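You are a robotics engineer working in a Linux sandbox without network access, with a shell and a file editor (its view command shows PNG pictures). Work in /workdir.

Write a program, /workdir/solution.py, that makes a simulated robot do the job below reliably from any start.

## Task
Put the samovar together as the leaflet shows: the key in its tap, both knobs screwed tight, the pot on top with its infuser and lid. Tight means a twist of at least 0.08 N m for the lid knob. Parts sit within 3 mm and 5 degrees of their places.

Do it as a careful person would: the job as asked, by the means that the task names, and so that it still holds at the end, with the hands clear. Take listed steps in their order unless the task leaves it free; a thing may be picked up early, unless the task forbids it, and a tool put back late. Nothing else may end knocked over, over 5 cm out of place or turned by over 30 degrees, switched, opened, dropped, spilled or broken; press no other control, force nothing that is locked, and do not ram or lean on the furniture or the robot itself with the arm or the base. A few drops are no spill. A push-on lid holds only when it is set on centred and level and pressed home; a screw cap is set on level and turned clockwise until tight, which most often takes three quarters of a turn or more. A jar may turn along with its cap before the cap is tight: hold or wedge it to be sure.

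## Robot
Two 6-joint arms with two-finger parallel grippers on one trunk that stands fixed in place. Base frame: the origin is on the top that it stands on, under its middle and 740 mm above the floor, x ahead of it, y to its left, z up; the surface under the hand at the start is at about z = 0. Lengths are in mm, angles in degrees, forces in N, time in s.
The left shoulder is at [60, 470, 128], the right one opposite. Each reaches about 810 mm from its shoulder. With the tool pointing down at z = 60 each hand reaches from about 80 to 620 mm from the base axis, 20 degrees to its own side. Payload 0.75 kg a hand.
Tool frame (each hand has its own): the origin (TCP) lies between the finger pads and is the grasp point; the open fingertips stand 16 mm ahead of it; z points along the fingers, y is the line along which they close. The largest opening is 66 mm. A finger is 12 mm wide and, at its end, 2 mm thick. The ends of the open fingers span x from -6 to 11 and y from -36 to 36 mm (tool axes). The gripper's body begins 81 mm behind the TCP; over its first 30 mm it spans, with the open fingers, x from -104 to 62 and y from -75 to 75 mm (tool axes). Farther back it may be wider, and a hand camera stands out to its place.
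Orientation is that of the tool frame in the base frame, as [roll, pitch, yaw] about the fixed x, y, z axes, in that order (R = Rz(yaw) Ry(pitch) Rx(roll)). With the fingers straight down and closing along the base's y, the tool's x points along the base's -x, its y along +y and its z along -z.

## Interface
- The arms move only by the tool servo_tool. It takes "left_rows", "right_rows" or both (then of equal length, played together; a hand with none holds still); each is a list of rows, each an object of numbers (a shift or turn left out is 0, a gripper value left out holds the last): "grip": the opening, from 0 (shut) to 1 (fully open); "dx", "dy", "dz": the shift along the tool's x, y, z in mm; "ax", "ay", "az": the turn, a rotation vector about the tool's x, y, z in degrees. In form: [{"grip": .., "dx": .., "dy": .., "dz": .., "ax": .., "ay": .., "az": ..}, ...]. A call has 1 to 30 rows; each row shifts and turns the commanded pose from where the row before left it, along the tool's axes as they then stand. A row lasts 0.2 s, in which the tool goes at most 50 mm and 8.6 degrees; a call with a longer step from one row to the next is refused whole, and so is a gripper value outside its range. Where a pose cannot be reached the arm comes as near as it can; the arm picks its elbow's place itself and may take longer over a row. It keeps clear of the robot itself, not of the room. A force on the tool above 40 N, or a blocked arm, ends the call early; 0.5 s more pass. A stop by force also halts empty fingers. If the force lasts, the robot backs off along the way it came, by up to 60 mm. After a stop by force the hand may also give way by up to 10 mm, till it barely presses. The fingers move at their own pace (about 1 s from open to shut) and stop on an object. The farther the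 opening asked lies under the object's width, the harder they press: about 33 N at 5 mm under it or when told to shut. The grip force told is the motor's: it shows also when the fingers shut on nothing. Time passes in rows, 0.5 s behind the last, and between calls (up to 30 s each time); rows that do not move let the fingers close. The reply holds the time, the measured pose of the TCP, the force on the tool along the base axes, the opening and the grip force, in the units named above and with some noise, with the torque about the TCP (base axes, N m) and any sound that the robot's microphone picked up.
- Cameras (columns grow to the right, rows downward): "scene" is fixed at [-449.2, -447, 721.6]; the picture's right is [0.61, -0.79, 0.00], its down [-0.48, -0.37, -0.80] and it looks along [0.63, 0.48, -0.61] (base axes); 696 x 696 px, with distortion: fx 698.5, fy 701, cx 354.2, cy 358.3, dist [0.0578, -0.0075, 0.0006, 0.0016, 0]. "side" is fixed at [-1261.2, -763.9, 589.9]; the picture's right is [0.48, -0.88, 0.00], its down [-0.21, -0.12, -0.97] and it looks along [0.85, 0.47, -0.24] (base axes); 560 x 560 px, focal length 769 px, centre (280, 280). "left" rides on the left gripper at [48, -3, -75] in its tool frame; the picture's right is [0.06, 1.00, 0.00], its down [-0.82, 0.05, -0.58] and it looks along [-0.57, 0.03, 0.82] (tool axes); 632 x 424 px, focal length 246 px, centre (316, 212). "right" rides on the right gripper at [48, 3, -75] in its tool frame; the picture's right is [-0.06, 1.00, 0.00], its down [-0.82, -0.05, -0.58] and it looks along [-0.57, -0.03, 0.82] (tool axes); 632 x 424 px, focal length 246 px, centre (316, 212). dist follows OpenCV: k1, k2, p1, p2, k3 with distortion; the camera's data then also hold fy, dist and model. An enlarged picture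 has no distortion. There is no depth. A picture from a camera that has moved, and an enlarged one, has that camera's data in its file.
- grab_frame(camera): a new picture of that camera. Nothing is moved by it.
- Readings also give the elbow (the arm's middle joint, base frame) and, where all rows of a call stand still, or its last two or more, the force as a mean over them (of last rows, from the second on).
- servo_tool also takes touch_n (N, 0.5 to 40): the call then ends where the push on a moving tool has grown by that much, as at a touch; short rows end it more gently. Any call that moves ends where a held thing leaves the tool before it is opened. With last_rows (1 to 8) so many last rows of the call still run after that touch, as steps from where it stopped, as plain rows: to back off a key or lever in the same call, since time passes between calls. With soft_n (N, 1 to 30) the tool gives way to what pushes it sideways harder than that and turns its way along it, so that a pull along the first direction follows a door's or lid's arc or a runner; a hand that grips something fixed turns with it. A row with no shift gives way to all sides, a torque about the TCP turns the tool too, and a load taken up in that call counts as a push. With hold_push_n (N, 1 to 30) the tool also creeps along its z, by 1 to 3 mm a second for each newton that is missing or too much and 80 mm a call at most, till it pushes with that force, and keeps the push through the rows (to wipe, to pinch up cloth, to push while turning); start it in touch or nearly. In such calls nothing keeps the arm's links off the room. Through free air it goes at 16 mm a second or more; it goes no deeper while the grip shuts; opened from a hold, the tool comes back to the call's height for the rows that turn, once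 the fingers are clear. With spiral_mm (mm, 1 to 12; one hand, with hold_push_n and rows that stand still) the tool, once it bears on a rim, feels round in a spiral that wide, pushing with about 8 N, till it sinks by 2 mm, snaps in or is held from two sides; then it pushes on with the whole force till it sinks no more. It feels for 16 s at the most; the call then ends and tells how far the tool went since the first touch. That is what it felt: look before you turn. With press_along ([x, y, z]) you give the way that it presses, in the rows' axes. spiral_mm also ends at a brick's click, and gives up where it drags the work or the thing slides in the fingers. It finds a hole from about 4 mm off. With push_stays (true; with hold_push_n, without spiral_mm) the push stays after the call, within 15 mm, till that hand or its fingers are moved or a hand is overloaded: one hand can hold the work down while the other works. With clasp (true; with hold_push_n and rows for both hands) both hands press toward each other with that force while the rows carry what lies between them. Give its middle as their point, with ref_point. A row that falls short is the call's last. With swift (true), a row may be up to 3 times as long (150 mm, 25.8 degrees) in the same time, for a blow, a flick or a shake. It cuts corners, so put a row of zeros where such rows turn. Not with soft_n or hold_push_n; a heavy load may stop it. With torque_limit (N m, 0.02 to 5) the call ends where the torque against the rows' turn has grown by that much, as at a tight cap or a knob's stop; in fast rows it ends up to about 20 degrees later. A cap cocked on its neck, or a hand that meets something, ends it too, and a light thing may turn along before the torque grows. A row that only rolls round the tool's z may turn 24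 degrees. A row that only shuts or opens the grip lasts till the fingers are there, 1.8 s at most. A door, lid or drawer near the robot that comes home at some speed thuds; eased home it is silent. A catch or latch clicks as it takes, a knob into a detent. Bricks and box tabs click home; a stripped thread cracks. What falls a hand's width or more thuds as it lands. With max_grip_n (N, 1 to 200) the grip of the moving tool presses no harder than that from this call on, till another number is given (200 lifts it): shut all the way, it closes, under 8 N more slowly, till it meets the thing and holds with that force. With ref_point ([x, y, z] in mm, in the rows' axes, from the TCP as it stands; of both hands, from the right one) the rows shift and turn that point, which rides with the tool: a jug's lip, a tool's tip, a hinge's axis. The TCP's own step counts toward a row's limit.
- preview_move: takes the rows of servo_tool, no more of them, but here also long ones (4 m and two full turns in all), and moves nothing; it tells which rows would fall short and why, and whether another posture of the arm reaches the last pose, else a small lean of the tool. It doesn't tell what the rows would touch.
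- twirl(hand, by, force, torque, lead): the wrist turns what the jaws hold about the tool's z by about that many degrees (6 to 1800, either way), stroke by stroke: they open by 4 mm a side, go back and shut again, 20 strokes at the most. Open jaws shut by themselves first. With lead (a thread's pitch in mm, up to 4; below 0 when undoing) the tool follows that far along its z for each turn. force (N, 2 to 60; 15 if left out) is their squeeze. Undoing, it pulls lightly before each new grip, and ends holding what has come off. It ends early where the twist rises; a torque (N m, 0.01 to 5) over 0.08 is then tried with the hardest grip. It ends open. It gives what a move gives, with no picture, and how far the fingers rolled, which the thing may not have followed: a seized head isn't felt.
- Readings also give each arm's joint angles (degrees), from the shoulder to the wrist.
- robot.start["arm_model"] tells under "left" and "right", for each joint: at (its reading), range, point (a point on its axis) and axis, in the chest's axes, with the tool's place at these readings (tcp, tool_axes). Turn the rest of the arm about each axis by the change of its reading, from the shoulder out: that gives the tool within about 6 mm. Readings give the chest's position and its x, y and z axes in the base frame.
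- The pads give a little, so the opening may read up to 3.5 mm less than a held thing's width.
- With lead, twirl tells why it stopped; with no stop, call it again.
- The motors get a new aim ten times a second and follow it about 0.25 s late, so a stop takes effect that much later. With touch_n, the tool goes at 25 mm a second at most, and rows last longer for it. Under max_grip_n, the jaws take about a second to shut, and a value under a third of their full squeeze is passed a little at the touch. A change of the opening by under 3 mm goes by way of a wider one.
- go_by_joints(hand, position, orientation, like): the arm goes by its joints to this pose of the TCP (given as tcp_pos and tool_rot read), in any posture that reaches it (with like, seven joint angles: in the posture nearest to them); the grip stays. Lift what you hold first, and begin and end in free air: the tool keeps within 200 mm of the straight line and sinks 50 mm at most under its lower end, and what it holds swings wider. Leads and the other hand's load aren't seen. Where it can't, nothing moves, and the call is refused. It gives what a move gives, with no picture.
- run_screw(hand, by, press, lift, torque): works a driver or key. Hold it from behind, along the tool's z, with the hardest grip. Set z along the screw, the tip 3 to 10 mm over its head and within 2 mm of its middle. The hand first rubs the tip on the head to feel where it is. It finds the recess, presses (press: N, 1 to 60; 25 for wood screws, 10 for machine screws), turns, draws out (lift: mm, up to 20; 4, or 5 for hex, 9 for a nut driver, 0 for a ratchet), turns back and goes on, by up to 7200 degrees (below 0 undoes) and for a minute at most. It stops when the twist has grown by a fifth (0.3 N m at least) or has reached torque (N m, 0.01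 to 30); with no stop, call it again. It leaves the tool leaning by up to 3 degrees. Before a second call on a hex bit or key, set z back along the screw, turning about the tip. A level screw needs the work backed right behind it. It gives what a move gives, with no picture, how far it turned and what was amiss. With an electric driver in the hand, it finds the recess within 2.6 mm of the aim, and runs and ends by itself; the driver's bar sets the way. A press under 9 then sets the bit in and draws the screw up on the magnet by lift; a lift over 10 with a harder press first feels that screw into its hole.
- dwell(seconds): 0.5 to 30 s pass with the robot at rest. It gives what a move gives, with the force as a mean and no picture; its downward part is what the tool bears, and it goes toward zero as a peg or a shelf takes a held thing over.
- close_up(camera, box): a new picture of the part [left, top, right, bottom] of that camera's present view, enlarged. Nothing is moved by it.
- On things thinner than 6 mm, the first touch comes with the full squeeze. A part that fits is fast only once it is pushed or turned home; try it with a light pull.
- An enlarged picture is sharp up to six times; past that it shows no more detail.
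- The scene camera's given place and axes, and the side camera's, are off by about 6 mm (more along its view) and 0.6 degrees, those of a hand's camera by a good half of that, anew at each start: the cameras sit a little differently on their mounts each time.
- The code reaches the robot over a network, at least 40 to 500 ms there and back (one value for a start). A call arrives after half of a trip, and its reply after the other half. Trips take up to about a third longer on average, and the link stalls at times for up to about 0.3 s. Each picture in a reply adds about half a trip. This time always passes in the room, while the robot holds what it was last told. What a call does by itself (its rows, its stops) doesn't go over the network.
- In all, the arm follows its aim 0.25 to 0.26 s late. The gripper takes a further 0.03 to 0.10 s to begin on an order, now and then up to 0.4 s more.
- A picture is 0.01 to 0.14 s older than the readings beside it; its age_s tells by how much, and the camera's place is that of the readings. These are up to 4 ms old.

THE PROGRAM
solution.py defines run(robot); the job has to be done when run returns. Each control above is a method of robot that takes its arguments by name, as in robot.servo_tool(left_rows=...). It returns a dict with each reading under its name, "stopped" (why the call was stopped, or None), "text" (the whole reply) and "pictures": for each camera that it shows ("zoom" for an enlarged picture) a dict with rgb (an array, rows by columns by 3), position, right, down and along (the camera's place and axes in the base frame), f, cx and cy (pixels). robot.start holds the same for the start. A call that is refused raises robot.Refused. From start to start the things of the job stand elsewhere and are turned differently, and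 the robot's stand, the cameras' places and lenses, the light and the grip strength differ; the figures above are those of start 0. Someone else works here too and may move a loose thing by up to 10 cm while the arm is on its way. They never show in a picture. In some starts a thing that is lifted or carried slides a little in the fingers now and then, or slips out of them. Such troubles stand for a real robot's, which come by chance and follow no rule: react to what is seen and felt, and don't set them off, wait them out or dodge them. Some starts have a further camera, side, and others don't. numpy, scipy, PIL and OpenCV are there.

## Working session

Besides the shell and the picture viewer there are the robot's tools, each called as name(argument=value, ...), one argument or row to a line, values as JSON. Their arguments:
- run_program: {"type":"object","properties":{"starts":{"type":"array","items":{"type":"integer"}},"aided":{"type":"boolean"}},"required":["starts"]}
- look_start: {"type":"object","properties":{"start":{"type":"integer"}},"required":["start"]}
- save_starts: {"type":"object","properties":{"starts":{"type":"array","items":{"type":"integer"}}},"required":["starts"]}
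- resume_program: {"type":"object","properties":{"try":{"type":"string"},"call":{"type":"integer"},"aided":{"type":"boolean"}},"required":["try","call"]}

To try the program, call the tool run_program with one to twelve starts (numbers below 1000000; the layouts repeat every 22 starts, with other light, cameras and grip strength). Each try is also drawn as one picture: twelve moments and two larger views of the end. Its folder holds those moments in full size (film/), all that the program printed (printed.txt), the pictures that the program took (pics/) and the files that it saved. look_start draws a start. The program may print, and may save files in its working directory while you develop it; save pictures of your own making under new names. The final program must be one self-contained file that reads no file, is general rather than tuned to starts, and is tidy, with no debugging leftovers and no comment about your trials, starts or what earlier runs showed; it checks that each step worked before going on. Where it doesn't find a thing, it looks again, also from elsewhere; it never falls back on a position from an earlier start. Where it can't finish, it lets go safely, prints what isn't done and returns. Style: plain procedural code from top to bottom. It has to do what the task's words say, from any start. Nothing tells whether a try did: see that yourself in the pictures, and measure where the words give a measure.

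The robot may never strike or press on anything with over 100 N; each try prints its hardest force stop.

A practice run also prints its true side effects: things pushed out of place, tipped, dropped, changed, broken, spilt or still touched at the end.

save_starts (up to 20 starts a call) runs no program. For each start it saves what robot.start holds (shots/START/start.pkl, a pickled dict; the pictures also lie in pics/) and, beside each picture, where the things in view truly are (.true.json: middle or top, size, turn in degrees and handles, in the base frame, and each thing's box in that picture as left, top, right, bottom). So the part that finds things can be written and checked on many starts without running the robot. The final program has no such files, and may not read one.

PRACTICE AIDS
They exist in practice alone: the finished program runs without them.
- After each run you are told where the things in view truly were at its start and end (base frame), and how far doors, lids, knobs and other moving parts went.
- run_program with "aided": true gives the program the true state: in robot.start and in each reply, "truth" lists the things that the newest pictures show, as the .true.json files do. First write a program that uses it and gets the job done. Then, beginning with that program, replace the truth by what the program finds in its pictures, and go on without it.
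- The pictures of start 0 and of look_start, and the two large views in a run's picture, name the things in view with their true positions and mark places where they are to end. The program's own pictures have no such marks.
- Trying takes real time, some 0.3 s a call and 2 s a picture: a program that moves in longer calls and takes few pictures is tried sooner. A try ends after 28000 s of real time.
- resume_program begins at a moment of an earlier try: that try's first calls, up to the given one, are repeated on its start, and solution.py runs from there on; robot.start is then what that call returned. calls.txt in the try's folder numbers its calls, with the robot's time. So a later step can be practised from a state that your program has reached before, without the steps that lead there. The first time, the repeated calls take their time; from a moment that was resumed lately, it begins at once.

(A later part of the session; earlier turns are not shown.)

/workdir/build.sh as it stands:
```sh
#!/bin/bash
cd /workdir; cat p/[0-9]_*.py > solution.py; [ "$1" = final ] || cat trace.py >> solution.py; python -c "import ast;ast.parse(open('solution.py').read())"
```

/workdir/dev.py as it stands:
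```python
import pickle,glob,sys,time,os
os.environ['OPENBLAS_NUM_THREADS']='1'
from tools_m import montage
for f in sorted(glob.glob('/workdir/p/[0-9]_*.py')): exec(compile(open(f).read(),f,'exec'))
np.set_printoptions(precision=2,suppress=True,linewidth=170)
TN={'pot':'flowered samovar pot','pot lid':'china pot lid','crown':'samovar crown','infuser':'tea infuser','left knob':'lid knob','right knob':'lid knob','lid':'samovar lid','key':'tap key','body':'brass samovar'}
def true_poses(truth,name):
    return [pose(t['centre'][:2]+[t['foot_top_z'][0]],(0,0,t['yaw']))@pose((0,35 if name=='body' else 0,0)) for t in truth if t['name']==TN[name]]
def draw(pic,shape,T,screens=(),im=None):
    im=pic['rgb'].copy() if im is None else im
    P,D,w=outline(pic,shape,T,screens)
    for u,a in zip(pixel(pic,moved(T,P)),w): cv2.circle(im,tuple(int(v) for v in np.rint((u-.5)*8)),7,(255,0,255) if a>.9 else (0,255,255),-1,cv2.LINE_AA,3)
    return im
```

```bash
cd /workdir; cat p/5_seeing.py p/6_moving.py
```

```text
# ---------------------------------------------------------------- seeing

GOOD_FIT = 0.34


def photo(cell, hand, middle=None, radius=0):
    """A picture from a hand camera: the whole view, or a close-up of a ball (camera frame)."""
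    if middle is None:
        picture = cell['robot'].grab_frame(camera=hand)['pictures'][hand]
    else:
        whole = cell['robot'].start['pictures'][hand]
        size = np.array(whole['rgb'].shape[1::-1])
        depth = max(middle[2], 30)
        share = radius * whole['f'] * max(np.linalg.norm(middle), 30) / depth ** 2 / (size[1] / 2)
        half = np.clip(share, 1 / 6, 1) * size / 2
        centre = np.clip(pixel(whole, middle), half, size - half)
        box = [int(round(v)) for v in (*(centre - half), *(centre + half))]
        picture = cell['robot'].close_up(camera=hand, box=box)['pictures']['zoom']
    note_joints(cell, hand, read_camera(picture) @ inv(cell[hand]['mount']))
    return picture


def shape_of(cell, name):
    in_holder = name == 'key' and cell['parent'].get(name) is None
    return PARTS[name]['shape'] + [HOLDER] * in_holder


def screens_for(cell, hand, name):
    """The hands and the other parts, as (shape, pose) in a camera's frame."""
    view = inv(where(cell, hand + ' camera'))
    screens = [(hand_solids(cell[h]['gap']), view @ where(cell, h)) for h in HANDS]
    for other in parts_known(cell):
        if other != name and {other, name} != {'tap', 'body'}:
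            screens.append((shape_of(cell, other), view @ where(cell, other)))
    if name == 'tap':
        screens.append((PARTS['body']['shape'][:1], view @ where(cell, 'body')))
    return screens


def sight_doubt(T, middle, across, along, turn):
    """Covariance of a twist of T: across and along the line of sight to a point, and a turn about that point."""
    sight = unit(inv(T)[:3, 3] - middle)
    doubt = np.eye(6) * turn ** 2
    doubt[:3, :3] = across ** 2 * np.eye(3) + along ** 2 * np.outer(sight, sight)
    return adjoint(pose(middle)) @ doubt @ adjoint(pose(middle)).T


def middle_of(name):
    """Middle and radius of a ball round the main outline of a part."""
    radii, heights = PARTS[name]['shape'][0]['profile'].T
    top = max([heights.max()] + [bulk[4] for bulk in PARTS[name]['bulk']])
    wide = max([radii.max()] + [np.hypot(x, y) + r for x, y, r, _, _ in PARTS[name]['bulk']])
    return np.array([0, 0, (heights.min() + top) / 2]), max(wide, (top - heights.min()) / 2)


def match_part(cell, hand, picture, name, search=None):
    """Fits a part where it is expected. Returns the share found and the arguments for learn."""
    T, slopes = relative(cell, hand + ' camera', name)
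    middle = middle_of(name)[0]
    distance, vague = np.linalg.norm(moved(T, middle)), 0.15 / PARTS[name]['size']
    model = sight_doubt(T, middle, 0.15 + 0.001 * distance, distance * (0.002 + vague), 0.15 + np.degrees(vague))
    expected = slopes @ cell['doubt'] @ slopes.T + model
    twist, left, share = fit(picture, shape_of(cell, name), T, expected, screens_for(cell, hand, name), search)
    return share, (slopes, expected, twist, left)


def share_visible(cell, hand, name):
    """How much of a part's outline a hand camera should see."""
    whole = cell['robot'].start['pictures'][hand]
    T = relative(cell, hand + ' camera', name)[0]
    shape = shape_of(cell, name)
    endless = dict(whole, rgb=np.broadcast_to(0, (4000, 4000, 3)), cx=2000, cy=2000)
    seen = outline(whole, shape, T, screens_for(cell, hand, name), 2)[2].sum()
    return seen / max(outline(endless, shape, T, (), 2)[2].sum(), 1)


def look(cell, hand, name, enough=0.3):
    """Measures a part in a close-up: True if seen as expected, False if not there, None if out of sight."""
    T, slopes = relative(cell, hand + ' camera', name)
    if share_visible(cell, hand, name) < enough:
        return None
    middle, radius = middle_of(name)
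    stray = np.sqrt(np.trace((slopes @ cell['doubt'] @ slopes.T)[:3, :3]))
    picture = photo(cell, hand, moved(T, middle), max(radius + 2 * stray + 5, 55))
    share, finding = match_part(cell, hand, picture, name)
    if share > GOOD_FIT:
        learn(cell, *finding)
    return bool(share > GOOD_FIT)


def look_at_fingers(cell, hand):
    """Measures how the camera sits on the hand."""
    picture = photo(cell, hand, moved(inv(cell[hand]['mount']), (0, 0, -5)), 48)
    T, slopes = relative(cell, hand + ' camera', hand)
    expected = slopes @ cell['doubt'] @ slopes.T + spread(0.15, 0.1, 0.2, 0.2, 0.2, 0.2)
    twist, left, share = fit(picture, finger_edges(cell[hand]['gap']), T, expected, ())
    if share > 0.7:
        learn(cell, slopes, expected, twist, left)
    return share > 0.7


def colour_masks(picture):
    r, g, b = cv2.GaussianBlur(picture['rgb'], (0, 0), 0.8).astype(float).transpose(2, 0, 1) + 1
    most, least = np.max([r, g, b], 0), np.min([r, g, b], 0)
    green = (g > 1.04 * r) & (g > 1.02 * b)
    return dict(green=green, brass=(b < 0.6 * g) & (g < 1.15 * r), blue=b > 1.1 * r,
                white=(least > 0.6 * most) & (most > 95) & ~green, grey=(least > 0.55 * most) & (g < 1.1 * r),
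                dark=(most < 110) & (least > 0.5 * most) & (g < 1.1 * r))


def sample(image, at):
    size = np.array(image.shape[1::-1])
    column, row = np.moveaxis(np.clip(at, 0, size - 1).astype(int), -1, 0)
    return image[row, column]


def ring(radius, height, count=12):
    angle = np.arange(count) * 2 * np.pi / count
    return np.c_[radius * np.cos(angle), radius * np.sin(angle), np.full(count, height)]


def paint_share(picture, masks, view, name, places, screens):
    """For upright parts at these places, the share of their visible paint that has the right colour."""
    shares = []
    for colour, radius, height in PARTS[name]['paint']:
        points = moved(view, places[:, None] + ring(radius, height))
        seen = sample(screens, pixel(picture, points)) & (points[..., 2] > 30)
        shares.append((sample(masks[colour], pixel(picture, points)) & seen).sum(1) / np.maximum(seen.sum(1), 8))
    return np.min(shares, 0)


def edge_maps(picture):
    """For eight directions, how near each pixel is to an edge across that direction."""
    smooth = cv2.GaussianBlur(reduced(picture, 1)['log'], (0, 0), 1)
    dx, dy = cv2.Sobel(smooth, -1, 1, 0) / 8, cv2.Sobel(smooth, -1, 0, 1) / 8
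    slopes = np.array([np.linalg.norm(dx * np.cos(a) + dy * np.sin(a), axis=2) for a in np.arange(8) * np.pi / 8])
    maps = []
    for slope in slopes:
        edge = slope / (slope + 0.04) * (slope > 0.9 * slopes.max(0))
        near = cv2.GaussianBlur(cv2.dilate(edge.astype('f4'), np.ones((3, 3))), (0, 0), 1)
        maps.append(near - 0.7 * cv2.GaussianBlur(near, (0, 0), 6))
    return np.dstack(maps)


def edge_share(picture, maps, shape, T, screens, shifts):
    """How well the outline lies on edges when the shape is shifted by each of the shifts."""
    points, directions, weight = outline(picture, shape, T, screens, 3)
    normal = project_edges(picture, T, points, directions)[1]
    way = np.rint(np.arctan2(normal[:, 1], normal[:, 0]) * 8 / np.pi).astype(int) % 8
    near = sample(maps, pixel(picture, moved(T, shifts[:, None] + points)))
    return near[:, np.arange(len(way)), way] @ weight / (weight.sum() + 10)


def likely_places(cell, hand, picture, name, floor):
    """Places on the table where a whole picture may show the part, the likeliest first."""
    view, screens = inv(where(cell, hand + ' camera')), screens_for(cell, hand, name)
    rows, columns = np.indices(picture['rgb'].shape[:2])
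    rays = np.c_[columns.ravel() - picture['cx'], rows.ravel() - picture['cy'], np.full(rows.size, picture['f'])]
    free = in_view(picture, rays * 150 / picture['f'], screens[HANDS.index(hand):][:1]).reshape(rows.shape)
    masks, maps = colour_masks(picture), edge_maps(picture)
    core = [solid for solid in shape_of(cell, name) if 'profile' in solid and not solid['frame'][:3, 3].any()]
    shifts = np.array([(x, y, 0) for x in np.arange(-19, 20, 2) for y in np.arange(-19, 20, 2)], float)
    found = []
    for x in range(-60, 441, 40):
        for y in range(-480, 481, 40):
            places = shifts + (x, y, floor)
            if np.linalg.norm(moved(view, (x, y, floor))) > 250 + 3 * PARTS[name]['size']:
                continue
            share = paint_share(picture, masks, view, name, places, free)
            for foot in ((0, 0), cell[hand]['shoulder'][:2]):
                share[np.linalg.norm(places[:, :2] - foot, axis=1) < 65] = 0
            for other in parts_known(cell):
                if other != name and cell['parent'][other] is None:
                    apart = np.linalg.norm(places[:, :2] - where(cell, other)[:2, 3], axis=1)
                    share[apart < 0.8 * (PARTS[name]['size'] + PARTS[other]['size'])] = 0
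            good = share > 0.55
            if good.any():
                T = view @ pose((x, y, floor))
                merit = edge_share(picture, maps, core, T, screens, shifts[good]) * share[good]
                found.append((merit.max(), places[good][merit.argmax()]))
    best = []
    for merit, place in sorted(found, key=lambda item: -item[0]):
        if merit > 0.04 and all(np.linalg.norm(place - other) > 15 for other in best):
            best.append(place)
    return best[:3]


def likely_headings(cell, hand, picture, name, search):
    """Poses of a part, its round core fitted first, at which the rest of it lies best on edges."""
    T, screens = relative(cell, hand + ' camera', name)[0], screens_for(cell, hand, name)
    shape = shape_of(cell, name)
    rest = [solid for solid in shape if 'profile' not in solid or solid['frame'][:3, 3].any()]
    core = [solid for solid in shape if all(solid is not other for other in rest)]
    if name != 'key':
        T = twisted(T, fit(picture, core, T, search, screens)[0])
    small = reduced(picture, 2)
    maps, turns = edge_maps(small), np.arange(0, PARTS[name]['symmetry'], 4)
    merit = np.array([edge_share(small, maps, rest, twisted(T, (0, 0, 0, 0, 0, turn)), screens + [(core, T)],
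                                 np.zeros((1, 3)))[0] for turn in turns])
    merit[(merit < np.roll(merit, 1)) | (merit < np.roll(merit, -1))] = -1
    return turns[np.argsort(-merit)[:3]]


def confirm(cell, hand, name, place):
    """Takes a close-up of a likely place, and keeps the part there if it fits well."""
    middle, radius = middle_of(name)
    vague = spread(40, 40, 0.3 if name in ('body', 'key') else 3, 0.05, 0.05, 8 if PARTS[name]['symmetry'] else 0.01)
    set_thing(cell, name, None, pose(place), vague)
    T = relative(cell, hand + ' camera', name)[0]
    picture = photo(cell, hand, moved(T, middle), max(radius + 15, 55))
    search = sight_doubt(T, middle, 2.5, 0.04 * np.linalg.norm(moved(T, middle)), 3) + spread(0, 0, 0, 0, 0, 4)
    trials = []
    for turn in likely_headings(cell, hand, picture, name, search) if PARTS[name]['symmetry'] else [0]:
        cell['pose'][name] = pose(place, (0, 0, turn))
        T = relative(cell, hand + ' camera', name)[0]
        search = sight_doubt(T, middle, 2.5, 0.04 * np.linalg.norm(moved(T, middle)), 3) + spread(0, 0, 0, 0, 0, 4)
        share, finding = match_part(cell, hand, picture, name, search)
        length = outline(picture, shape_of(cell, name), T, screens_for(cell, hand, name))[2].sum()
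        trials.append(((share - 0.3) * length, share, finding, cell['pose'][name]))
    _, share, finding, cell['pose'][name] = max(trials, key=lambda trial: trial[0])
    if share < GOOD_FIT + 0.04 or share_visible(cell, hand, name) < 0.6:
        forget(cell, name)
        return False
    learn(cell, *finding)
    if name not in ('body', 'key'):
        rest_on_floor(cell, hand, picture, name)
    return True


def rest_on_floor(cell, hand, picture, name):
    """Tells by the colour round a part whether it stands on a tray or on the table."""
    T = relative(cell, hand + ' camera', name)[0]
    points = moved(T, ring(PARTS[name]['size'] + 5, 0, 36))
    points = points[in_view(picture, points, screens_for(cell, hand, None))]
    green = sample(colour_masks(picture)['green'], pixel(picture, points)).sum() / max(len(points), 1)
    T, slopes = locate(cell, name)
    expected = slopes[2:3] @ cell['doubt'] @ slopes[2:3].T + 0.3 ** 2
    learn(cell, slopes[2:3], expected, np.array([TRAY_FLOOR * (green > 0.3) - T[2, 3]]), np.zeros((1, 1)))


def forget(cell, name):
    del cell['pose'][name], cell['parent'][name]


def spot(cell, hand, names):
    """Searches the present view for those of the parts that are not known."""
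    picture = photo(cell, hand)
    for name in names:
        if name not in cell['pose']:
            floor = dict(body=0, key=HOLDER_FLOOR).get(name, TRAY_FLOOR)
            for place in likely_places(cell, hand, picture, name, floor):
                if confirm(cell, hand, name, place):
                    break


# ---------------------------------------------------------------- keeping clear

FULL_GAP = 66.3
# Upright cylinders round the trunk, and the fence that keeps the hands off the standing leaflet.
TRUNK = [(0, 0, 55, 0, 60), (0, 0, 42, 60, 120), (-25, 0, 40, 120, 250), (-75, 0, 55, 250, 800)]
FENCE_X, FENCE_SLOPE, FENCE_TOP = 365, 0.35, 280


def finger_points(gap):
    sections = [(z, -1.4 - 0.36 * (16 - z), 8.2 + 0.2 * (16 - z), 0.1 * (16 - z), 2.4 + 0.43 * (16 - z))
                for z in (16, 8, 0, -10, -22, -35, -50, -65)]
    return np.array([(x, side * (gap / 2 + y), z) for z, x0, x1, y0, y1 in sections
                     for x in (x0, (x0 + x1) / 2, x1) for y in (y0, y1) for side in (1, -1)])


HAND_POINTS = np.array([(x, y, z) for x in (-45, -10, 30, 62) for y in (-75, -38, 0, 38, 75) for z in (-81, -125)]
                       + [(x, y, z) for x in (-104, -75) for y in (-35, 0, 35) for z in (-81, -125)]
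                       + [(x, y, -66) for x in (40, 60) for y in (-12, 12)], float)


def link_points(frames):
    """Middles of balls, 40 mm in radius, that cover the upper arm, the forearm and the wrist."""
    shoulder, elbow, wrist, tool = [frames[i][:3, 3] for i in (1, 2, 4, 5)]
    return np.r_[np.linspace(shoulder, elbow, 7), np.linspace(elbow, wrist, 7)[1:], [0.7 * wrist + 0.3 * tool]]


def bulk_at(name, T):
    return [(*moved(T, (x, y, foot))[:2], r, T[2, 3] + foot, T[2, 3] + top)
            for x, y, r, foot, top in PARTS[name]['bulk']]


def obstacles(cell, hand, but=()):
    """Upright cylinders round all that a hand has to avoid."""
    found = TRUNK + [(*cell[h]['shoulder'][:2], 75, 0, 110) for h in HANDS]
    for name in parts_known(cell):
        if name not in but and not rides_on(cell, name, hand):
            found += bulk_at(name, where(cell, name))
    if 'body' not in cell['pose']:
        found.append((250, 0, 150, 0, 190))
    other = cell[OTHER[hand]]
    frames = arm_frames(other, other['joints'])
    found += [(x, y, 50, z - 50, z + 50) for x, y, z in link_points(frames)[3:]]
    points = moved(frames[-1], np.r_[HAND_POINTS[::3], finger_points(other['gap'])[::12]])
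    return np.array(found + [(x, y, 28, z - 28, z + 28) for x, y, z in points])


def room_round(points, cylinders):
    """Least distance from the points to the cylinders, the table and the fence."""
    x, y, z = points.T[:, :, None]
    aside = np.hypot(x - cylinders[:, 0], y - cylinders[:, 1]) - cylinders[:, 2]
    above = np.maximum(cylinders[:, 3] - z, z - cylinders[:, 4])
    apart = np.hypot(np.maximum(aside, 0), np.maximum(above, 0)) + np.minimum(np.maximum(aside, above), 0)
    fence = np.max([FENCE_X + FENCE_SLOPE * z - x, z - FENCE_TOP, -y], 0)
    return min(apart.min(initial=1e3), z.min() - TRAY_FLOOR, fence.min())


def held_points(cell, hand):
    """Points round what the hand holds, in the tool's frame."""
    rings = [moved(cell['pose'][name], ring(r, z, 16) + (x, y, 0))
             for name in parts_known(cell) if cell['parent'][name] == hand
             for x, y, r, foot, top in PARTS[name]['bulk'] for z in (foot, top)]
    return np.vstack([np.zeros((0, 3)), *rings])


def joints_for(cell, hand, T):
    """The joint readings at which the tool truly is at T."""
    return arm_joints(cell[hand], inv(cell['pose'][hand + ' stand']) @ T) - cell[hand]['error']


def ease(cell, hand, joints):
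    """How far, in degrees, a posture is from the joints' limits and from where the waist must swing."""
    reach = LINKS[1] * np.sin(np.radians(joints[1])) + LINKS[2] * np.sin(np.radians(joints[1] + joints[2]))
    return min((joints - LOWEST).min(), (HIGHEST - joints).min(), (reach - 65) / 3)


def room(cell, hand, joints, points, cylinders):
    """Clearance of the arm, the hand and further points that ride with the tool."""
    frames = [cell['pose'][hand + ' stand'] @ frame for frame in arm_frames(cell[hand], joints + cell[hand]['error'])]
    links, body = link_points(frames), moved(frames[-1], np.r_[HAND_POINTS, points])
    own = (np.linalg.norm(body[:, None] - links[:5], axis=2) - (82, 70, 60, 55, 55)).min()
    return min(room_round(body, cylinders), room_round(links[5:], cylinders) - 40, own)


# ---------------------------------------------------------------- moving

SLACK = np.array([0.15, 1.0, 0.4, 0.15, 0.2, 0.15])  # what a joint's command loses where it turns back


def note_reply(cell, reply):
    cell['reply'] = reply
    for hand in HANDS:
        note_joints(cell, hand, read_tool(reply, hand))
        cell[hand]['gap'] = reply[hand + '_finger_gap']


def drive(cell, hand, postures, **options):
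    """Commands the arm through these joint readings, one a row; True if a torque limit ended it."""
    arm = cell[hand]
    for first in range(0, len(postures), 30):
        rows = []
        for joints in postures[first:first + 30]:
            T = arm_frames(arm, joints)[-1]
            rows.append(dict(zip(('dx', 'dy', 'dz', 'ax', 'ay', 'az'), between(arm['command'], T).tolist())))
            step = joints - arm_joints(arm, arm['command'])
            arm['way'] = np.where(abs(step) > 0.02, np.sign(step), arm['way'])
            arm['command'] = T
        reply = cell['robot'].servo_tool(**{hand + '_rows': rows}, **options)
        note_reply(cell, reply)
        if reply['stopped'] or 'out of reach' in reply['text']:
            arm['command'] = read_tool(reply, hand)
            if 'torque_limit' in options and 'torque' in (reply['stopped'] or ''):
                return True
            raise RuntimeError(reply['stopped'] or 'a pose was out of reach')
    return False


def set_gap(cell, hand, gap):
    rows = [dict(grip=float(np.clip(gap / FULL_GAP, 0, 1))), {}]
    note_reply(cell, cell['robot'].servo_tool(**{hand + '_rows': rows}))


def paced(arm, corners, speed):
    """Postures, one a row, along straight stretches in joint space, easing in and out."""
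    fine = np.vstack([np.linspace(a, b, 30) for a, b in zip(corners, corners[1:])])
    tools = [arm_frames(arm, joints)[-1] for joints in fine]
    steps = np.array([between(A, B) for A, B in zip(tools, tools[1:])])
    cost = np.max([np.linalg.norm(steps[:, :3], axis=1) / speed, np.linalg.norm(steps[:, 3:], axis=1) / 7,
                   abs(np.diff(fine, axis=0)).max(1) / 9], 0)
    done = np.r_[0, np.cumsum(cost + 1e-9)]
    count = int(done[-1]) + 4
    pace = np.minimum(np.minimum(np.arange(count) + 1, count - np.arange(count)), 3)
    marks = np.cumsum(pace) / pace.sum() * done[-1]
    return list(np.array([np.interp(marks, done, column) for column in fine.T]).T)


def travel(cell, hand, goal):
    """Goes to a tool pose through free air, by a detour if the direct way is not clear."""
    arm, cylinders = cell[hand], obstacles(cell, hand)
    load = held_points(cell, hand)
    points = np.r_[finger_points(arm['gap']), load]
    start, end = arm['joints'], joints_for(cell, hand, goal)
    ends = [room(cell, hand, joints, points, cylinders) for joints in (start, end)]

    def clear(a, b):
        for joints in np.linspace(a, b, int(abs(b - a).max() / 2.5) + 2)[1:]:
            wanted = min([22] + [e - 2 + abs(joints - q).max() for e, q in zip(ends, (start, end))])
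            if room(cell, hand, joints, points, cylinders) < wanted:
                return False
        return True

    rng = np.random.default_rng(0)
    raised = [[joints_for(cell, hand, pose((0, 0, up)) @ T) for up in (40, 80, 130, 200)]
              for T in (where(cell, hand), goal)]
    routes = [[]] + [[q] for q in raised[0] + raised[1]] + [[a, b] for a in raised[0] for b in raised[1]]
    routes += [[start + (end - start) * rng.uniform() + rng.normal(0, 1, 6) * (20, 25, 25, 15, 25, 15)]
               for _ in range(300)]
    routes = [[start, *route, end] for route in routes if all(ease(cell, hand, q) > -3 for q in route)]
    for route in sorted(routes, key=lambda r: np.linalg.norm(np.diff(r, axis=0) * (2, 2, 2, 1, 1, 0.5), axis=1).sum()):
        if all(clear(a, b) for a, b in zip(route, route[1:])):
            route[0] = arm_joints(arm, arm['command'])
            drive(cell, hand, paced(arm, route, 25 if len(load) else 40) + [end] * 3)
            return
    raise RuntimeError('no clear way')


def glide(cell, hand, goal, speed=8):
    """Goes to a tool pose in a straight line, keeping the lead that the command has over the joints."""
    arm, T = cell[hand], where(cell, hand)
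    twist = between(T, goal)
    count = int(max(np.linalg.norm(twist[:3]) / speed, np.linalg.norm(twist[3:]) / 3)) + 1
    path = [joints_for(cell, hand, twisted(T, twist * (k + 1) / count)) for k in range(count)]
    if ease(cell, hand, path[-1]) < -6:
        raise RuntimeError('a pose was out of reach')
    going = np.sign(path[-1] - arm['joints'])
    lead = arm_joints(arm, arm['command']) - arm['joints'] + SLACK * going * (going != arm['way'])
    drive(cell, hand, [joints + lead for joints in path + path[-1:] * 2])


def steer(cell, hand, miss, point):
    """One small step that moves a frame riding with the tool by a twist, sparing joints that would turn back."""
    arm = cell[hand]
    weight = np.array([1, 1, 1, 1.5, 1.5, 1.2])
    slopes = weight[:, None] * (adjoint(inv(point)) @ arm_slopes(arm_frames(arm, arm['joints'] + arm['error'])))
    damping = np.full(6, 0.3)
    for _ in range(2):
        step = np.linalg.solve(slopes.T @ slopes + np.diag(damping), slopes.T @ (weight * miss))
        damping = 0.3 + 12 * SLACK ** 2 * (step * arm['way'] < 0)
    step *= abs(step) > 0.025
    step += SLACK * np.sign(step) * (step * arm['way'] < 0) * np.minimum(abs(step) / 0.2, 1)
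    drive(cell, hand, [arm_joints(arm, arm['command']) + np.clip(step, -2.5, 2.5)] * 3)


def settle(cell, hand, goal, point, within=0.6, along=1.5):
    """Steers till a frame riding with the tool is at the goal; along its z it may be farther off."""
    for _ in range(10):
        miss = between(where(cell, hand) @ point, goal)
        if np.hypot(*miss[:2]) < within and abs(miss[2]) < along and np.linalg.norm(miss[3:]) < 1.2:
            return
        miss[2] -= np.clip(miss[2], -along / 2, along / 2)
        steer(cell, hand, 0.75 * miss, point)


def vantage(cell, hand, target, distance, sights, bearing=0, keep_off=()):
    """A free tool pose whose camera sees a point past the fingers, as near to the wishes as can be.

    sights are angles from straight down, the best first; bearing turns the view away from the arm's own line.
    """
    arm, cylinders = cell[hand], np.array([*obstacles(cell, hand), *keep_off])
    points = np.r_[finger_points(FULL_GAP), held_points(cell, hand)]
    outward = np.degrees(np.arctan2(*(np.asarray(target) - arm['shoulder'])[1::-1]))
    best, best_merit = None, -np.inf
    for rank, sight in enumerate(sights):
        for aside in range(-90, 91, 15):
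            for farther in (0, 30, 60):
                spot_in_tool = arm['mount'][:3, 3] + (distance + farther) * rot((0, -12, 0))[:, 2]
                T = pointing(target, outward + bearing + aside, sight - 12) @ pose(-spot_in_tool)
                joints = joints_for(cell, hand, T)
                margin = min(ease(cell, hand, joints) - 2, room(cell, hand, joints, points, cylinders) - 25)
                merit = min(margin, 10) - 4 * rank - abs(aside) / 6 - farther / 6
                if margin > 0 and merit > best_merit:
                    best, best_merit = T, merit
    return best


def park(cell, hand):
    goal = pointing((210, 300 * SIDE[hand], 260), -48 * SIDE[hand], 0)
    if abs(joints_for(cell, hand, goal) - cell[hand]['joints']).max() > 4:
        travel(cell, hand, goal)
```

```bash
cd /workdir; cat mock.py; cat trace.py; cat tr.sh; cat show.py; nproc; free -g
```

```text
"""logic-only mock: perfect arm, fits from ground truth. usage: mock.py start [event:call_or_name ...]"""
import os,sys,pickle,glob,json,time
os.environ['OPENBLAS_NUM_THREADS']='1'
os.makedirs('/tmp/mock',exist_ok=True); os.chdir('/tmp/mock')
exec(compile(open('/workdir/solution.py').read(),'solution.py','exec'))
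TN={'pot':'flowered samovar pot','pot lid':'china pot lid','crown':'samovar crown','infuser':'tea infuser','left knob':'lid knob','right knob':'lid knob','lid':'samovar lid','key':'tap key','body':'brass samovar'}
S=int(sys.argv[1]); EV=[a.split(':') for a in sys.argv[2:]]
st=pickle.load(open(f'/workdir/shots/{S}/start.pkl','rb')); tr={}
for f in glob.glob(f'/workdir/shots/{S}/pics/*.true.json'):
    for t in json.load(open(f))['things']: tr[(t['name'],tuple(t['centre']))]=t
W={n:sorted([pose(t['centre'][:2]+[t['foot_top_z'][0]+.2*(n!='body')],(0,0,t['yaw']))@pose((0,35 if n=='body' else 0,0)) for t in tr.values() if t['name']==TN[n]],key=lambda T:T[1,3])[-1 if n=='left knob' else 0] for n in TN}
def tw(n): return W['body']@pose(PARTS['tap']['seat']) if n=='tap' else W[n]
def seats(n):
    return [pose(moved(tw(PARTS[n]['support']),PARTS[m]['seat'])) for m in (['left knob','right knob'] if 'knob' in n else [n])]
class Mock:
    class Refused(Exception): pass
    def __init__(s):
        s.start=st; s.cmd={h:read_tool(st,h) for h in HANDS}; s.T=dict(s.cmd); s.gap=dict(left=66.2,right=66.2); s.held={}; s.t=0; s.turn={}; s.n=0; s.pics=0
        s.mount={h:inv(s.T[h])@read_camera(st['pictures'][h]) for h in HANDS}
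    def reply(s,stopped=None,f=0,tq=0.04,still=True):
        r=dict(stopped=stopped,text='',pictures={})
        for h in HANDS:
            r[h+'_tcp_pos']=s.T[h][:3,3].tolist(); r[h+'_tool_rot']=Rotation.from_matrix(s.T[h][:3,:3]).as_euler('xyz',degrees=True).tolist()
            r[h+'_finger_gap']=s.gap[h]; r[h+'_gripper_force']=0; r[h+'_ft_force']=[0,0,f]; r[h+'_wrist_torque']=[0,0,tq]
            if still and not stopped: r[h+'_mean force']=[0,0,f]
        return r
    def pic(s,h):
        C=s.T[h]@s.mount[h]; s.pics+=1; s.cam=C
        return dict(st['pictures'][h],position=C[:3,3],right=C[:3,0],down=C[:3,1],along=C[:3,2],C=C)
    def grab_frame(s,camera): return dict(s.reply(),pictures={camera:s.pic(camera)})
    def close_up(s,camera,box):
        assert 0<=box[0]<box[2]<=632 and 0<=box[1]<box[3]<=424,box
        return dict(stopped=None,text='',pictures={'zoom':s.pic(camera)})
    def dwell(s,seconds): return s.reply()
    def servo_tool(s,**a):
        h='left' if 'left_rows' in a else 'right'; rows=a[h+'_rows']; assert 1<=len(rows)<=30; f=0; tq=.04; s.t+=.6; s.n+=1
        for k,row in enumerate(rows):
            d=np.array([row.get(c,0) for c in ('dx','dy','dz','ax','ay','az')]); s.t+=.2
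            if np.linalg.norm(d[:3])>50 or np.linalg.norm(d[3:])>(24 if abs(d[:5]).max()<1e-9 else 8.6): raise s.Refused(f'step {d}')
            s.cmd[h]=twisted(s.cmd[h],d); s.T[h]=s.cmd[h].copy()
            if 'grip' in row:
                g=row['grip']*66.3; s.t+=.6
                if h in s.held and g>s.gap[h]:
                    n=s.held.pop(h)[0]
                    if lean(W[n])<12 and W[n][2,3]<20: W[n]=pose((*W[n][:2,3],W[n][2,3] if n=='key' else 4.2),(0,0,heading(W[n])))
                    if n=='infuser' and W[n][2,3]>200: W[n][2,3]=seats(n)[0][2,3]
                if g<5 and h not in s.held:
                    for n in TN:
                        if n!='body':
                            p=moved(inv(W[n]),moved(s.T[h],PARTS[n]['pad'])); gp=PARTS[n]['grip']
                            if np.hypot(np.hypot(*p[:2])-abs(gp[1]),p[2]-gp[2])<(5 if lean(W[n])<20 else 30): s.held[h]=(n,inv(s.T[h])@W[n],W[n].copy())
                s.gap[h]=PARTS[s.held[h][0]]['width']-1 if h in s.held else g
            if h in s.held:
                n,G,W0=s.held[h]; P=s.T[h]@G
                on=[Q for Q in seats(n) if np.linalg.norm(P[:2,3]-Q[:2,3])<3]
                if 'knob' in n and on and P[2,3]<on[0][2,3]+5 and abs(d[5])>.5:
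                    s.turn[n]=s.turn.get(n,0)+d[5]; tq=.04+max(0,s.turn[n]-1440)*.02
                    if 'torque_limit' in a and tq>.11: s.turn[n]-=4; W['lid']=W['lid']@pose(turn=(0,0,-1)); return s.reply('the torque grew by the amount asked')
                if on:
                    low=on[0][2,3]+PARTS[n].get('short',0)*max(0,1-s.turn.get(n,0)/1440)
                    if P[2,3]<low or s.turn.get(n): f=(low-P[2,3])*2; up=pose((0,0,low-P[2,3])); P=up@P; s.T[h]=up@s.T[h]
                W[n]=P
                for e in EV:
                    if e[1]==n and P[2,3]>W0[2,3]+70 and e[0] in('drop','side','flip','lose','slide'):
                        EV.remove(e)
                        if e[0]=='slide': s.held[h]=(n,pose((1,0,2),(0,5,0))@G,W0); break
                        del s.held[h]; s.gap[h]=0; r=PARTS[n]['size']
                        W[n]={'drop':pose((W0[0,3]+20,W0[1,3]-10*SIDE[h],4.2),(0,0,heading(W0)+30)),'lose':pose((0,0,-700)),
                              'side':pose((W0[0,3]+20,W0[1,3]-10*SIDE[h],4.2+r),(0,0,40))@pose(turn=(0,90,0)),'flip':pose((W0[0,3]+20,W0[1,3],44),(0,180,0))}[e[0]]
                        return s.reply('the held thing left the tool')
            for e in EV:
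                if e[0]=='move' and np.linalg.norm(s.T[h][:3,3]-W[e[1]][:3,3])<(260 if e[1]=='body' else 130) and (e[1]!='body' or h in s.held):
                    EV.remove(e); M=pose((float(e[2]),float(e[3]),0))
                    for n in TN:
                        if n==e[1] or (e[1]=='body' and W[n][2,3]>60 and n not in [x[0] for x in s.held.values()]): W[n]=M@W[n]
        return s.reply(None,f,tq,abs(d).max()<1e-6)
R=Mock()
def cands(shape): return [n for n in list(TN)+['tap'] if PARTS[n]['shape'][0] is shape[0]]
def fit(picture,shape,T,doubt,screens,search=None):
    if 'lines' in shape[0]: return np.zeros(6),doubt*.1,.9
    best=None
    for n in cands(shape):
        X=inv(picture['C'])@tw(n); sym=PARTS[n]['symmetry']
        k=np.arange(0,360,sym or 2); t=min((between(T,X@pose(turn=(0,0,a))) for a in k),key=lambda t:np.linalg.norm(t[3:]))
        if not sym: t[5]=0
        if best is None or np.linalg.norm(t[:3])<np.linalg.norm(best[:3]): best=t
    if np.linalg.norm(best[:3])>12 or np.linalg.norm(best[3:])>15: return np.zeros(6),doubt,.1
    Rm=np.linalg.inv(spread(.1,.1,.1,.1,.1,.1 if sym else 1e3)); left=np.linalg.inv(np.linalg.inv(doubt)+Rm)
    return left@Rm@best,left,.7
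def likely_places(cell,hand,picture,name,floor):
    out=[]
    for n in cands(PARTS[name]['shape']):
        p=moved(inv(picture['C']),W[n][:3,3])
        if lean(W[n])<10 and W[n][2,3]<20 and in_view(picture,p[None],())[0] and np.linalg.norm(p)<250+3*PARTS[name]['size'] and all(np.linalg.norm(where(cell,o)[:3,3]-W[n][:3,3])>15 for o in parts_known(cell)): out.append(np.r_[W[n][:2,3],floor])
    return out
def likely_headings(cell,hand,picture,name,search): return [heading(W[name])]
def rest_on_floor(*a): pass
if os.path.exists('/workdir/mock_extra.py'): exec(open('/workdir/mock_extra.py').read())
t=time.time(); run(R)
print('calls',R.n,'pics',R.pics,'sim',round(R.t),'cpu',round(time.time()-t),{n:(W[n][:3,3].round().tolist(),round(heading(W[n]))) for n in W},R.turn,R.held.keys(),EV)


# ---- development tracing
import pickle as _pk, traceback as _tb
np.set_printoptions(precision=1,suppress=True,linewidth=200)
_LOG=[]; _C={}; _OUT=open('trace.txt','w')
def say(*a): print(f"[{_C.get('n',0)}]",*a,file=_OUT,flush=True)
def _wrap(name,after=None,before=None):
    f=globals()[name]
    def g(*a,**k):
        if before: before(*a,**k)
        r=f(*a,**k)
        if after: after(r,*a,**k)
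        return r
    globals()[name]=g
def _photo(r,cell,hand,*a): _C['pic']=_C.get('pic',-1)+1; r['id']=_C['pic']
def _match(r,cell,hand,picture,name,search=None):
    sh,(sl,ex,tw,left)=r; T=relative(cell,hand+' camera',name)[0]
    sig=float(np.sqrt(tw@np.linalg.inv(ex)@tw)); W=where(cell,name)[:3,:3]
    say(f"  see {hand} {name} #{len(_LOG)} share {sh:.2f} sig {sig:.1f} d",W@tw[:3],W@tw[3:],'search' if search is not None else '')
    view=inv(where(cell,hand+' camera'))
    _LOG.append(dict(hand=hand,name=name,pid=picture['id'],pic=dict(picture,rgb=cv2.imencode('.jpg',picture['rgb'],[1,97,cv2.IMWRITE_JPEG_SAMPLING_FACTOR,cv2.IMWRITE_JPEG_SAMPLING_FACTOR_444])[1]),T=T,fit=twisted(T,tw),expected=ex,share=sh,search=search,parent=dict(cell['parent']),truth=dict(_C.get('truth',{})),call=_C.get('n',0),
        poses={n:view@where(cell,n) for n in parts_known(cell)+list(HANDS)},view=view,gaps={h:cell[h]['gap'] for h in HANDS},joints=cell[hand]['joints'].copy()))
_wrap('photo',_photo); _wrap('match_part',_match)
_wrap('look',lambda r,c,h,n,*a: r is None and say('  unseen',h,n))
_wrap('look_at_fingers',lambda r,c,h: say('fingers',h,r,between(c[h]['mount'],c['pose'][h+' camera'])))
_wrap('confirm',lambda r,c,h,n,p: say('confirm',h,n,r,p,(where(c,n)[:3,3],round(heading(where(c,n)),1)) if r else ''))
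_wrap('plan_grip',lambda r,c,h,n: say('plan',h,n,'tilt',round(np.degrees(np.arcsin(r[2,0]))),'joints',joints_for(c,h,where(c,n)@r)))
_wrap('plan_turn',lambda r,c,h,n,s: say('turn',h,n,round(heading(r)),'joints',joints_for(c,h,s@r@inv(c['pose'][n]))))
_wrap('travel',lambda r,c,h,g: say('travel',h,g[:3,3],'miss',between(where(c,h),g)))
_wrap('settle',lambda r,c,h,g,p,*a: say('settle',_C['n']-_C['n0'],'miss',between(where(c,h)@p,g)),lambda *a:_C.update(n0=_C['n']))
_wrap('set_gap',lambda r,c,h,g: say('gap',h,round(g,1),c[h]['gap'],c['reply'][h+'_gripper_force']))
def _steer(r,c,h,m,p):
    if _C.get('seat') is not None: say('   low',between(_C['seat'],where(c,h)@p),c['reply'][h+'_mean force'])
_wrap('steer',_steer)
_wrap('lower',lambda r,*a:(_C.update(seat=None),say('lowered',round(r,1))),lambda c,h,n,s,*a,**k:_C.update(seat=s))
_cs=check_seat
def check_seat(c,h,n,place):
    try: _cs(c,h,n,place)
    finally:
        if n in c['pose']: say('SEAT',n,between(place,where(c,n))[[0,1,2,5]],'lean',round(lean(where(c,n)),1),'lidyaw',round(heading(c['pose']['lid']),1),'TRUTH',' '.join(f"{k.split()[-1][:5]}:{t['centre'][0]:.0f},{t['centre'][1]:.0f},{t['foot_top_z'][0]:.0f}/{t['yaw']:.0f}/{t['tilt']}" for k,t in _C.get('truth',{}).items() if t['centre'][2]>90 and 'leaflet' not in k))
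_wrap('new_cell',lambda r,rb:_C.update(cell=r))
_run=run
class _Spy:
    def __init__(s,r): s.r=r; s.start=r.start; s.Refused=r.Refused
    def __getattr__(s,k):
        def f(**a):
            _C['n']=_C.get('n',0)+1; r=getattr(s.r,k)(**a)
            for t in r.get('truth') or []: _C.setdefault('truth',{})[t['name']+(str(t['centre'][1]>_C.get('ymid',0)) if t['name']=='lid knob' and t['centre'][2]>100 else '')]=t
            odd=[l for l in r['text'].split('\n') if not l.startswith(('t:','left_','right_','chest ','left joints allow','right joints allow')) and 'f, cx and cy' not in l and l.strip()]
            if (r['stopped'] or odd) and k!='grab_frame': say('!!',k,r['stopped'],odd)
            if k=='twirl': say('twirl',a,r[a['hand']+'_tcp_pos'],r[a['hand']+'_tool_rot'],r[a['hand']+'_finger_gap'])
            return r
        return f
def run(robot):
    try: _run(_Spy(robot))
    except Exception: say(_tb.format_exc()); print(_tb.format_exc()[-300:])
    c=_C['cell']; say('END',{n:(where(c,n)[:3,3].round(1).tolist(),round(heading(where(c,n)),1)) for n in parts_known(c)},[c[h]['error'] for h in HANDS])
    _pk.dump(_LOG,open('log.pkl','wb'))
#!/bin/bash
# brief trace
grep -E "SEAT|TROUBLE|lowered|!!|Error|plan |roll|${2:-XXXX}" runs/$1*/trace.txt | cut -c1-${3:-230}
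from dev import *
def load(run):
    L=pickle.load(open(glob.glob(f'/workdir/runs/{run}*/log.pkl')[0],'rb'))
    for e in L: e['pic']=dict(e['pic'],rgb=cv2.imdecode(e['pic']['rgb'],1))
    return L
def shape_e(e,n): return PARTS[n]['shape']+[HOLDER]*(n=='key' and e['parent'].get('key') is None)
def screens_e(e):
    n=e['name']; s=[(hand_solids(e['gaps'][h]),e['poses'][h]) for h in HANDS]
    for o,T in e['poses'].items():
        if o in PARTS and o!=n and {o,n}!={'tap','body'}: s.append((shape_e(e,o),T))
    if n=='tap': s.append((PARTS['body']['shape'][:1],e['poses']['body']))
    return s
def pic_e(e,i,raw=False):
    im=e['pic']['rgb'].copy()
    if not raw: im=draw(e['pic'],shape_e(e,e['name']),e['fit'],screens_e(e))
    cv2.putText(im,f"#{i} {e['hand']} {e['name']} {e['share']:.2f}",(5,18),0,0.6,(255,255,0),2)
    return im
if __name__=='__main__':
    L=load(sys.argv[1]); raw='raw' in sys.argv
    ids=[int(a) for a in sys.argv[2:] if a!='raw']
    montage([pic_e(L[i],i,raw) for i in ids],2 if len(ids)<=4 else 3,'/workdir/v/a.png',None if len(ids)<=4 else (480,322))
2
               total        used        free      shared  buff/cache   available
Mem:               3           0           3           0           0           3
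Swap:              0           0           0
```

```bash
cd /workdir; ./build.sh; timeout 300 python mock.py 0; grep -n "right knob" /tmp/mock/trace.txt | head -40; tail -60 /tmp/mock/trace.txt | cut -c1-200
```

```text
right knob the grip missed
right knob the grip missed
right knob the grip missed
right knob the grip missed
calls 268 pics 101 sim 526 cpu 23 {'pot': ([253.0, -244.0, 4.0], -86), 'pot lid': ([183.0, -315.0, 4.0], -86), 'crown': ([93.0, -288.0, 4.0], -86), 'infuser': ([142.0, -191.0, 4.0], -86), 'left knob': ([242.0, -41.0, 189.0], 64), 'right knob': ([243.0, 71.0, 187.0], -78), 'lid': ([243.0, 15.0, 176.0], -91), 'key': ([127.0, 15.0, 80.0], 90), 'body': ([243.0, 15.0, 0.0], -90)} {'right knob': np.float64(1447.7010376750065)} dict_keys([]) []
12:[11]   see left right knob #3 share 0.70 sig 0.0 d [ 0. -0.  0.] [-0. -0. -0.] search
13:[11] confirm left right knob True [ 82.  330.    4.2] (array([ 82. , 330. ,   4.2]), np.float64(0.0))
52:[45]   see left right knob #21 share 0.70 sig 0.0 d [-0.  0. -0.] [-0.  0.  0.] 
143:[133]   see left right knob #42 share 0.70 sig 0.0 d [-0.  0. -0.] [-0. -0.  0.] 
241:[251] plan left right knob tilt 15 joints [-79.4  -4.2 137.6  -1.3  61.6  -3.6]
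244:[254]   see left right knob #70 share 0.70 sig 0.0 d [ 0. -0.  0.] [ 0. -0. -0.] 
246:[256]   see left right knob #71 share 0.70 sig 0.0 d [ 0. -0. -0.] [ 0. -0.  0.] 
250:[262]   see left right knob #72 share 0.70 sig 0.0 d [ 0. -0. -0.] [ 0. -0.  0.] 
251:[262] turn left right knob -120 joints [ -66.8   41.6   38.2   -9.2   88.3 -142.5]
254:[266]   see left right knob #73 share 0.70 sig 0.0 d [ 0.  0. -0.] [-0.  0.  0.] 
259:[270]   see right right knob #77 share 0.70 sig 0.1 d [-0.   0.1 -0. ] [-0. -0. -0.] 
261:[272]   see left right knob #78 share 0.70 sig 0.0 d [ 0. -0.  0.] [0. 0. 0.] 
266:[276]   see right right knob #82 share 0.70 sig 0.0 d [-0.  0. -0.] [-0. -0. -0.] 
277:[287]   see left right knob #83 share 0.70 sig 0.1 d [ 0.2 -0.1  0. ] [0.1 0.  0. ] 
278:[288]   see right right knob #84 share 0.70 sig 0.0 d [ 0.  0. -0.] [ 0. -0. -0.] 
281:[290] SEAT right knob [ -0.2  -0.   -0.  119. ] lean 0.5 lidyaw -1.0 TRUTH 
285:[294]   see right right knob #87 share 0.70 sig 0.1 d [ 0.1 -0.1  0. ] [-0.  0. -0.] 
287:[296]   see right right knob #88 share 0.70 sig 0.0 d [0. 0. 0.] [-0.  0. -0.] 
291:[309] TROUBLE right knob the grip missed []
295:[314]   see right right knob #89 share 0.70 sig 0.0 d [-0. -0.  0.] [-0.  0. -0.] 
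297:[316]   see right right knob #90 share 0.70 sig 0.0 d [0. 0. 0.] [ 0.  0. -0.] 
301:[329] TROUBLE right knob the grip missed []
305:[334]   see right right knob #91 share 0.70 sig 0.0 d [-0. -0.  0.] [-0.  0. -0.] 
307:[336]   see right right knob #92 share 0.70 sig 0.0 d [0. 0. 0.] [ 0.  0. -0.] 
311:[349] TROUBLE right knob the grip missed []
315:[354]   see right right knob #93 share 0.70 sig 0.0 d [-0. -0.  0.] [-0.  0. -0.] 
317:[356]   see right right knob #94 share 0.70 sig 0.0 d [0. 0. 0.] [ 0.  0. -0.] 
321:[369] TROUBLE right knob the grip missed []
322:[369] END {'body': ([242.9, 15.0, 0.0], np.float64(-90.0)), 'holder': ([74.0, 215.0, 8.2], np.float64(-86.0)), 'tap': ([127.4, 15.0, 102.3], np.float64(-90.0)), 'key': ([127.3, 14.9, 80.3], np.float64(89.9)), 'lid': ([242.9, 14.9, 176.3], np.float64(-91.0)), 'left knob': ([243.3, 70.8, 186.8], np.float64(-91.0)), 'right knob': ([242.1, -40.9, 189.1], np.float64(-91.0)), 'crown': ([93.0, -288.0, 4.2], np.float64(0.0)), 'pot': ([253.0, -244.0, 4.2], np.float64(-86.0)), 'infuser': ([142.0, -191.0, 4.2], np.float64(-0.0)), 'pot lid': ([183.0, -315.0, 4.2], np.float64(-0.0))} [array([-0.,  0., -0.,  0.,  0., -0.]), array([ 0.,  0., -0., -0.,  0., -0.])]
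[273]   unseen right body
[274]   see left lid #80 share 0.70 sig 0.2 d [ 0. -0.  0.] [ 0.  0. -0.] 
[275]   see left body #81 share 0.70 sig 0.2 d [-0.1  0.  -0. ] [0. 0. 0.] 
[276]   see right right knob #82 share 0.70 sig 0.0 d [-0.  0. -0.] [-0. -0. -0.] 
[277] settle 1 miss [ 0.1  0.1  2.3  0.   0.  -0.1]
[278]    low [-0.1 -0.   7.  -0.1 -0.1 -0. ] [0, 0, 0]
[279]    low [-0.1 -0.   5.1 -0.2 -0.2 -0. ] [0, 0, 0]
[280]    low [-0.2  0.   3.1 -0.2 -0.3 -0. ] [0, 0, 0]
[281]    low [-0.2  0.   1.  -0.3 -0.3 -0.1] [0, 0, 0]
[282]    low [-0.3  0.1  0.  -0.4 -0.4 -0.1] [0, 0, np.float64(2.205175201718248)]
[283]    low [-0.2 -0.   0.  -0.3 -0.4 -0.1] [0, 0, np.float64(3.648035427601542)]
[284]    low [-0.2 -0.   0.  -0.3 -0.4 -0.1] [0, 0, np.float64(7.502291331822562)]
[284] lowered 0.0
[285] gap left 31 31.0 0
[287]   see left right knob #83 share 0.70 sig 0.1 d [ 0.2 -0.1  0. ] [0.1 0.  0. ] 
[288]   see right right knob #84 share 0.70 sig 0.0 d [ 0.  0. -0.] [ 0. -0. -0.] 
[289]   see left lid #85 share 0.70 sig 0.1 d [0. 0. 0.] [ 0.  0. -0.] 
[290]   see right lid #86 share 0.70 sig 0.0 d [-0.  0. -0.] [ 0.  0. -0.] 
[290] SEAT right knob [ -0.2  -0.   -0.  119. ] lean 0.5 lidyaw -1.0 TRUTH 
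[291] travel left [210. 300. 260.] miss [-0.  0.  0.  0. -0.  0.]
[292] travel right [242.1 -40.8 274.5] miss [ 0. -0. -0. -0. -0. -0.]
[293] gap right 31 31.0 0
[294]   see right right knob #87 share 0.70 sig 0.1 d [ 0.1 -0.1  0. ] [-0.  0. -0.] 
[294] settle 0 miss [ 0.   0.1 10.  -0.  -0.   0. ]
[296]   see right right knob #88 share 0.70 sig 0.0 d [0. 0. 0.] [-0.  0. -0.] 
[297] settle 1 miss [-0.4  0.5 -1.7  0.   0.1  0. ]
[308] settle 10 miss [ 0.8 -0.   7.7 -0.3 -0.8  0. ]
[309] gap right 0 0.0 0
[309] TROUBLE right knob the grip missed []
[310] gap right 31 31.0 0
[312] travel right [242.1 -40.8 274.5] miss [ 0. -0. -0. -0. -0. -0.]
[313] gap right 31 31.0 0
[314]   see right right knob #89 share 0.70 sig 0.0 d [-0. -0.  0.] [-0.  0. -0.] 
[314] settle 0 miss [-0.  0. 10.  0. -0.  0.]
[316]   see right right knob #90 share 0.70 sig 0.0 d [0. 0. 0.] [ 0.  0. -0.] 
[317] settle 1 miss [-0.4  0.4 -1.7  0.   0.1  0. ]
[328] settle 10 miss [ 0.7 -0.3  7.7 -0.3 -0.8 -0. ]
[329] gap right 0 0.0 0
[329] TROUBLE right knob the grip missed []
[330] gap right 31 31.0 0
[332] travel right [242.1 -40.8 274.5] miss [ 0. -0. -0. -0. -0. -0.]
[333] gap right 31 31.0 0
[334]   see right right knob #91 share 0.70 sig 0.0 d [-0. -0.  0.] [-0.  0. -0.] 
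[334] settle 0 miss [-0.  0. 10. -0. -0.  0.]
[336]   see right right knob #92 share 0.70 sig 0.0 d [0. 0. 0.] [ 0.  0. -0.] 
[337] settle 1 miss [-0.5  0.1 -1.7  0.   0.1 -0. ]
[348] settle 10 miss [ 0.7 -0.3  7.7 -0.2 -0.8 -0. ]
[349] gap right 0 0.0 0
[349] TROUBLE right knob the grip missed []
[350] gap right 31 31.0 0
[352] travel right [242.1 -40.8 274.5] miss [ 0.  0. -0. -0. -0. -0.]
[353] gap right 31 31.0 0
[354]   see right right knob #93 share 0.70 sig 0.0 d [-0. -0.  0.] [-0.  0. -0.] 
[354] settle 0 miss [-0.  0. 10. -0. -0.  0.]
[356]   see right right knob #94 share 0.70 sig 0.0 d [0. 0. 0.] [ 0.  0. -0.] 
[357] settle 1 miss [-0.5  0.1 -1.7  0.   0.1 -0. ]
[368] settle 10 miss [ 0.7 -0.3  7.7 -0.2 -0.8 -0. ]
[369] gap right 0 0.0 0
[369] TROUBLE right knob the grip missed []
[369] END {'body': ([242.9, 15.0, 0.0], np.float64(-90.0)), 'holder': ([74.0, 215.0, 8.2], np.float64(-86.0)), 'tap': ([127.4, 15.0, 102.3], np.float64(-90.0)), 'key': ([127.3, 14.9, 80.3], np.float64
```

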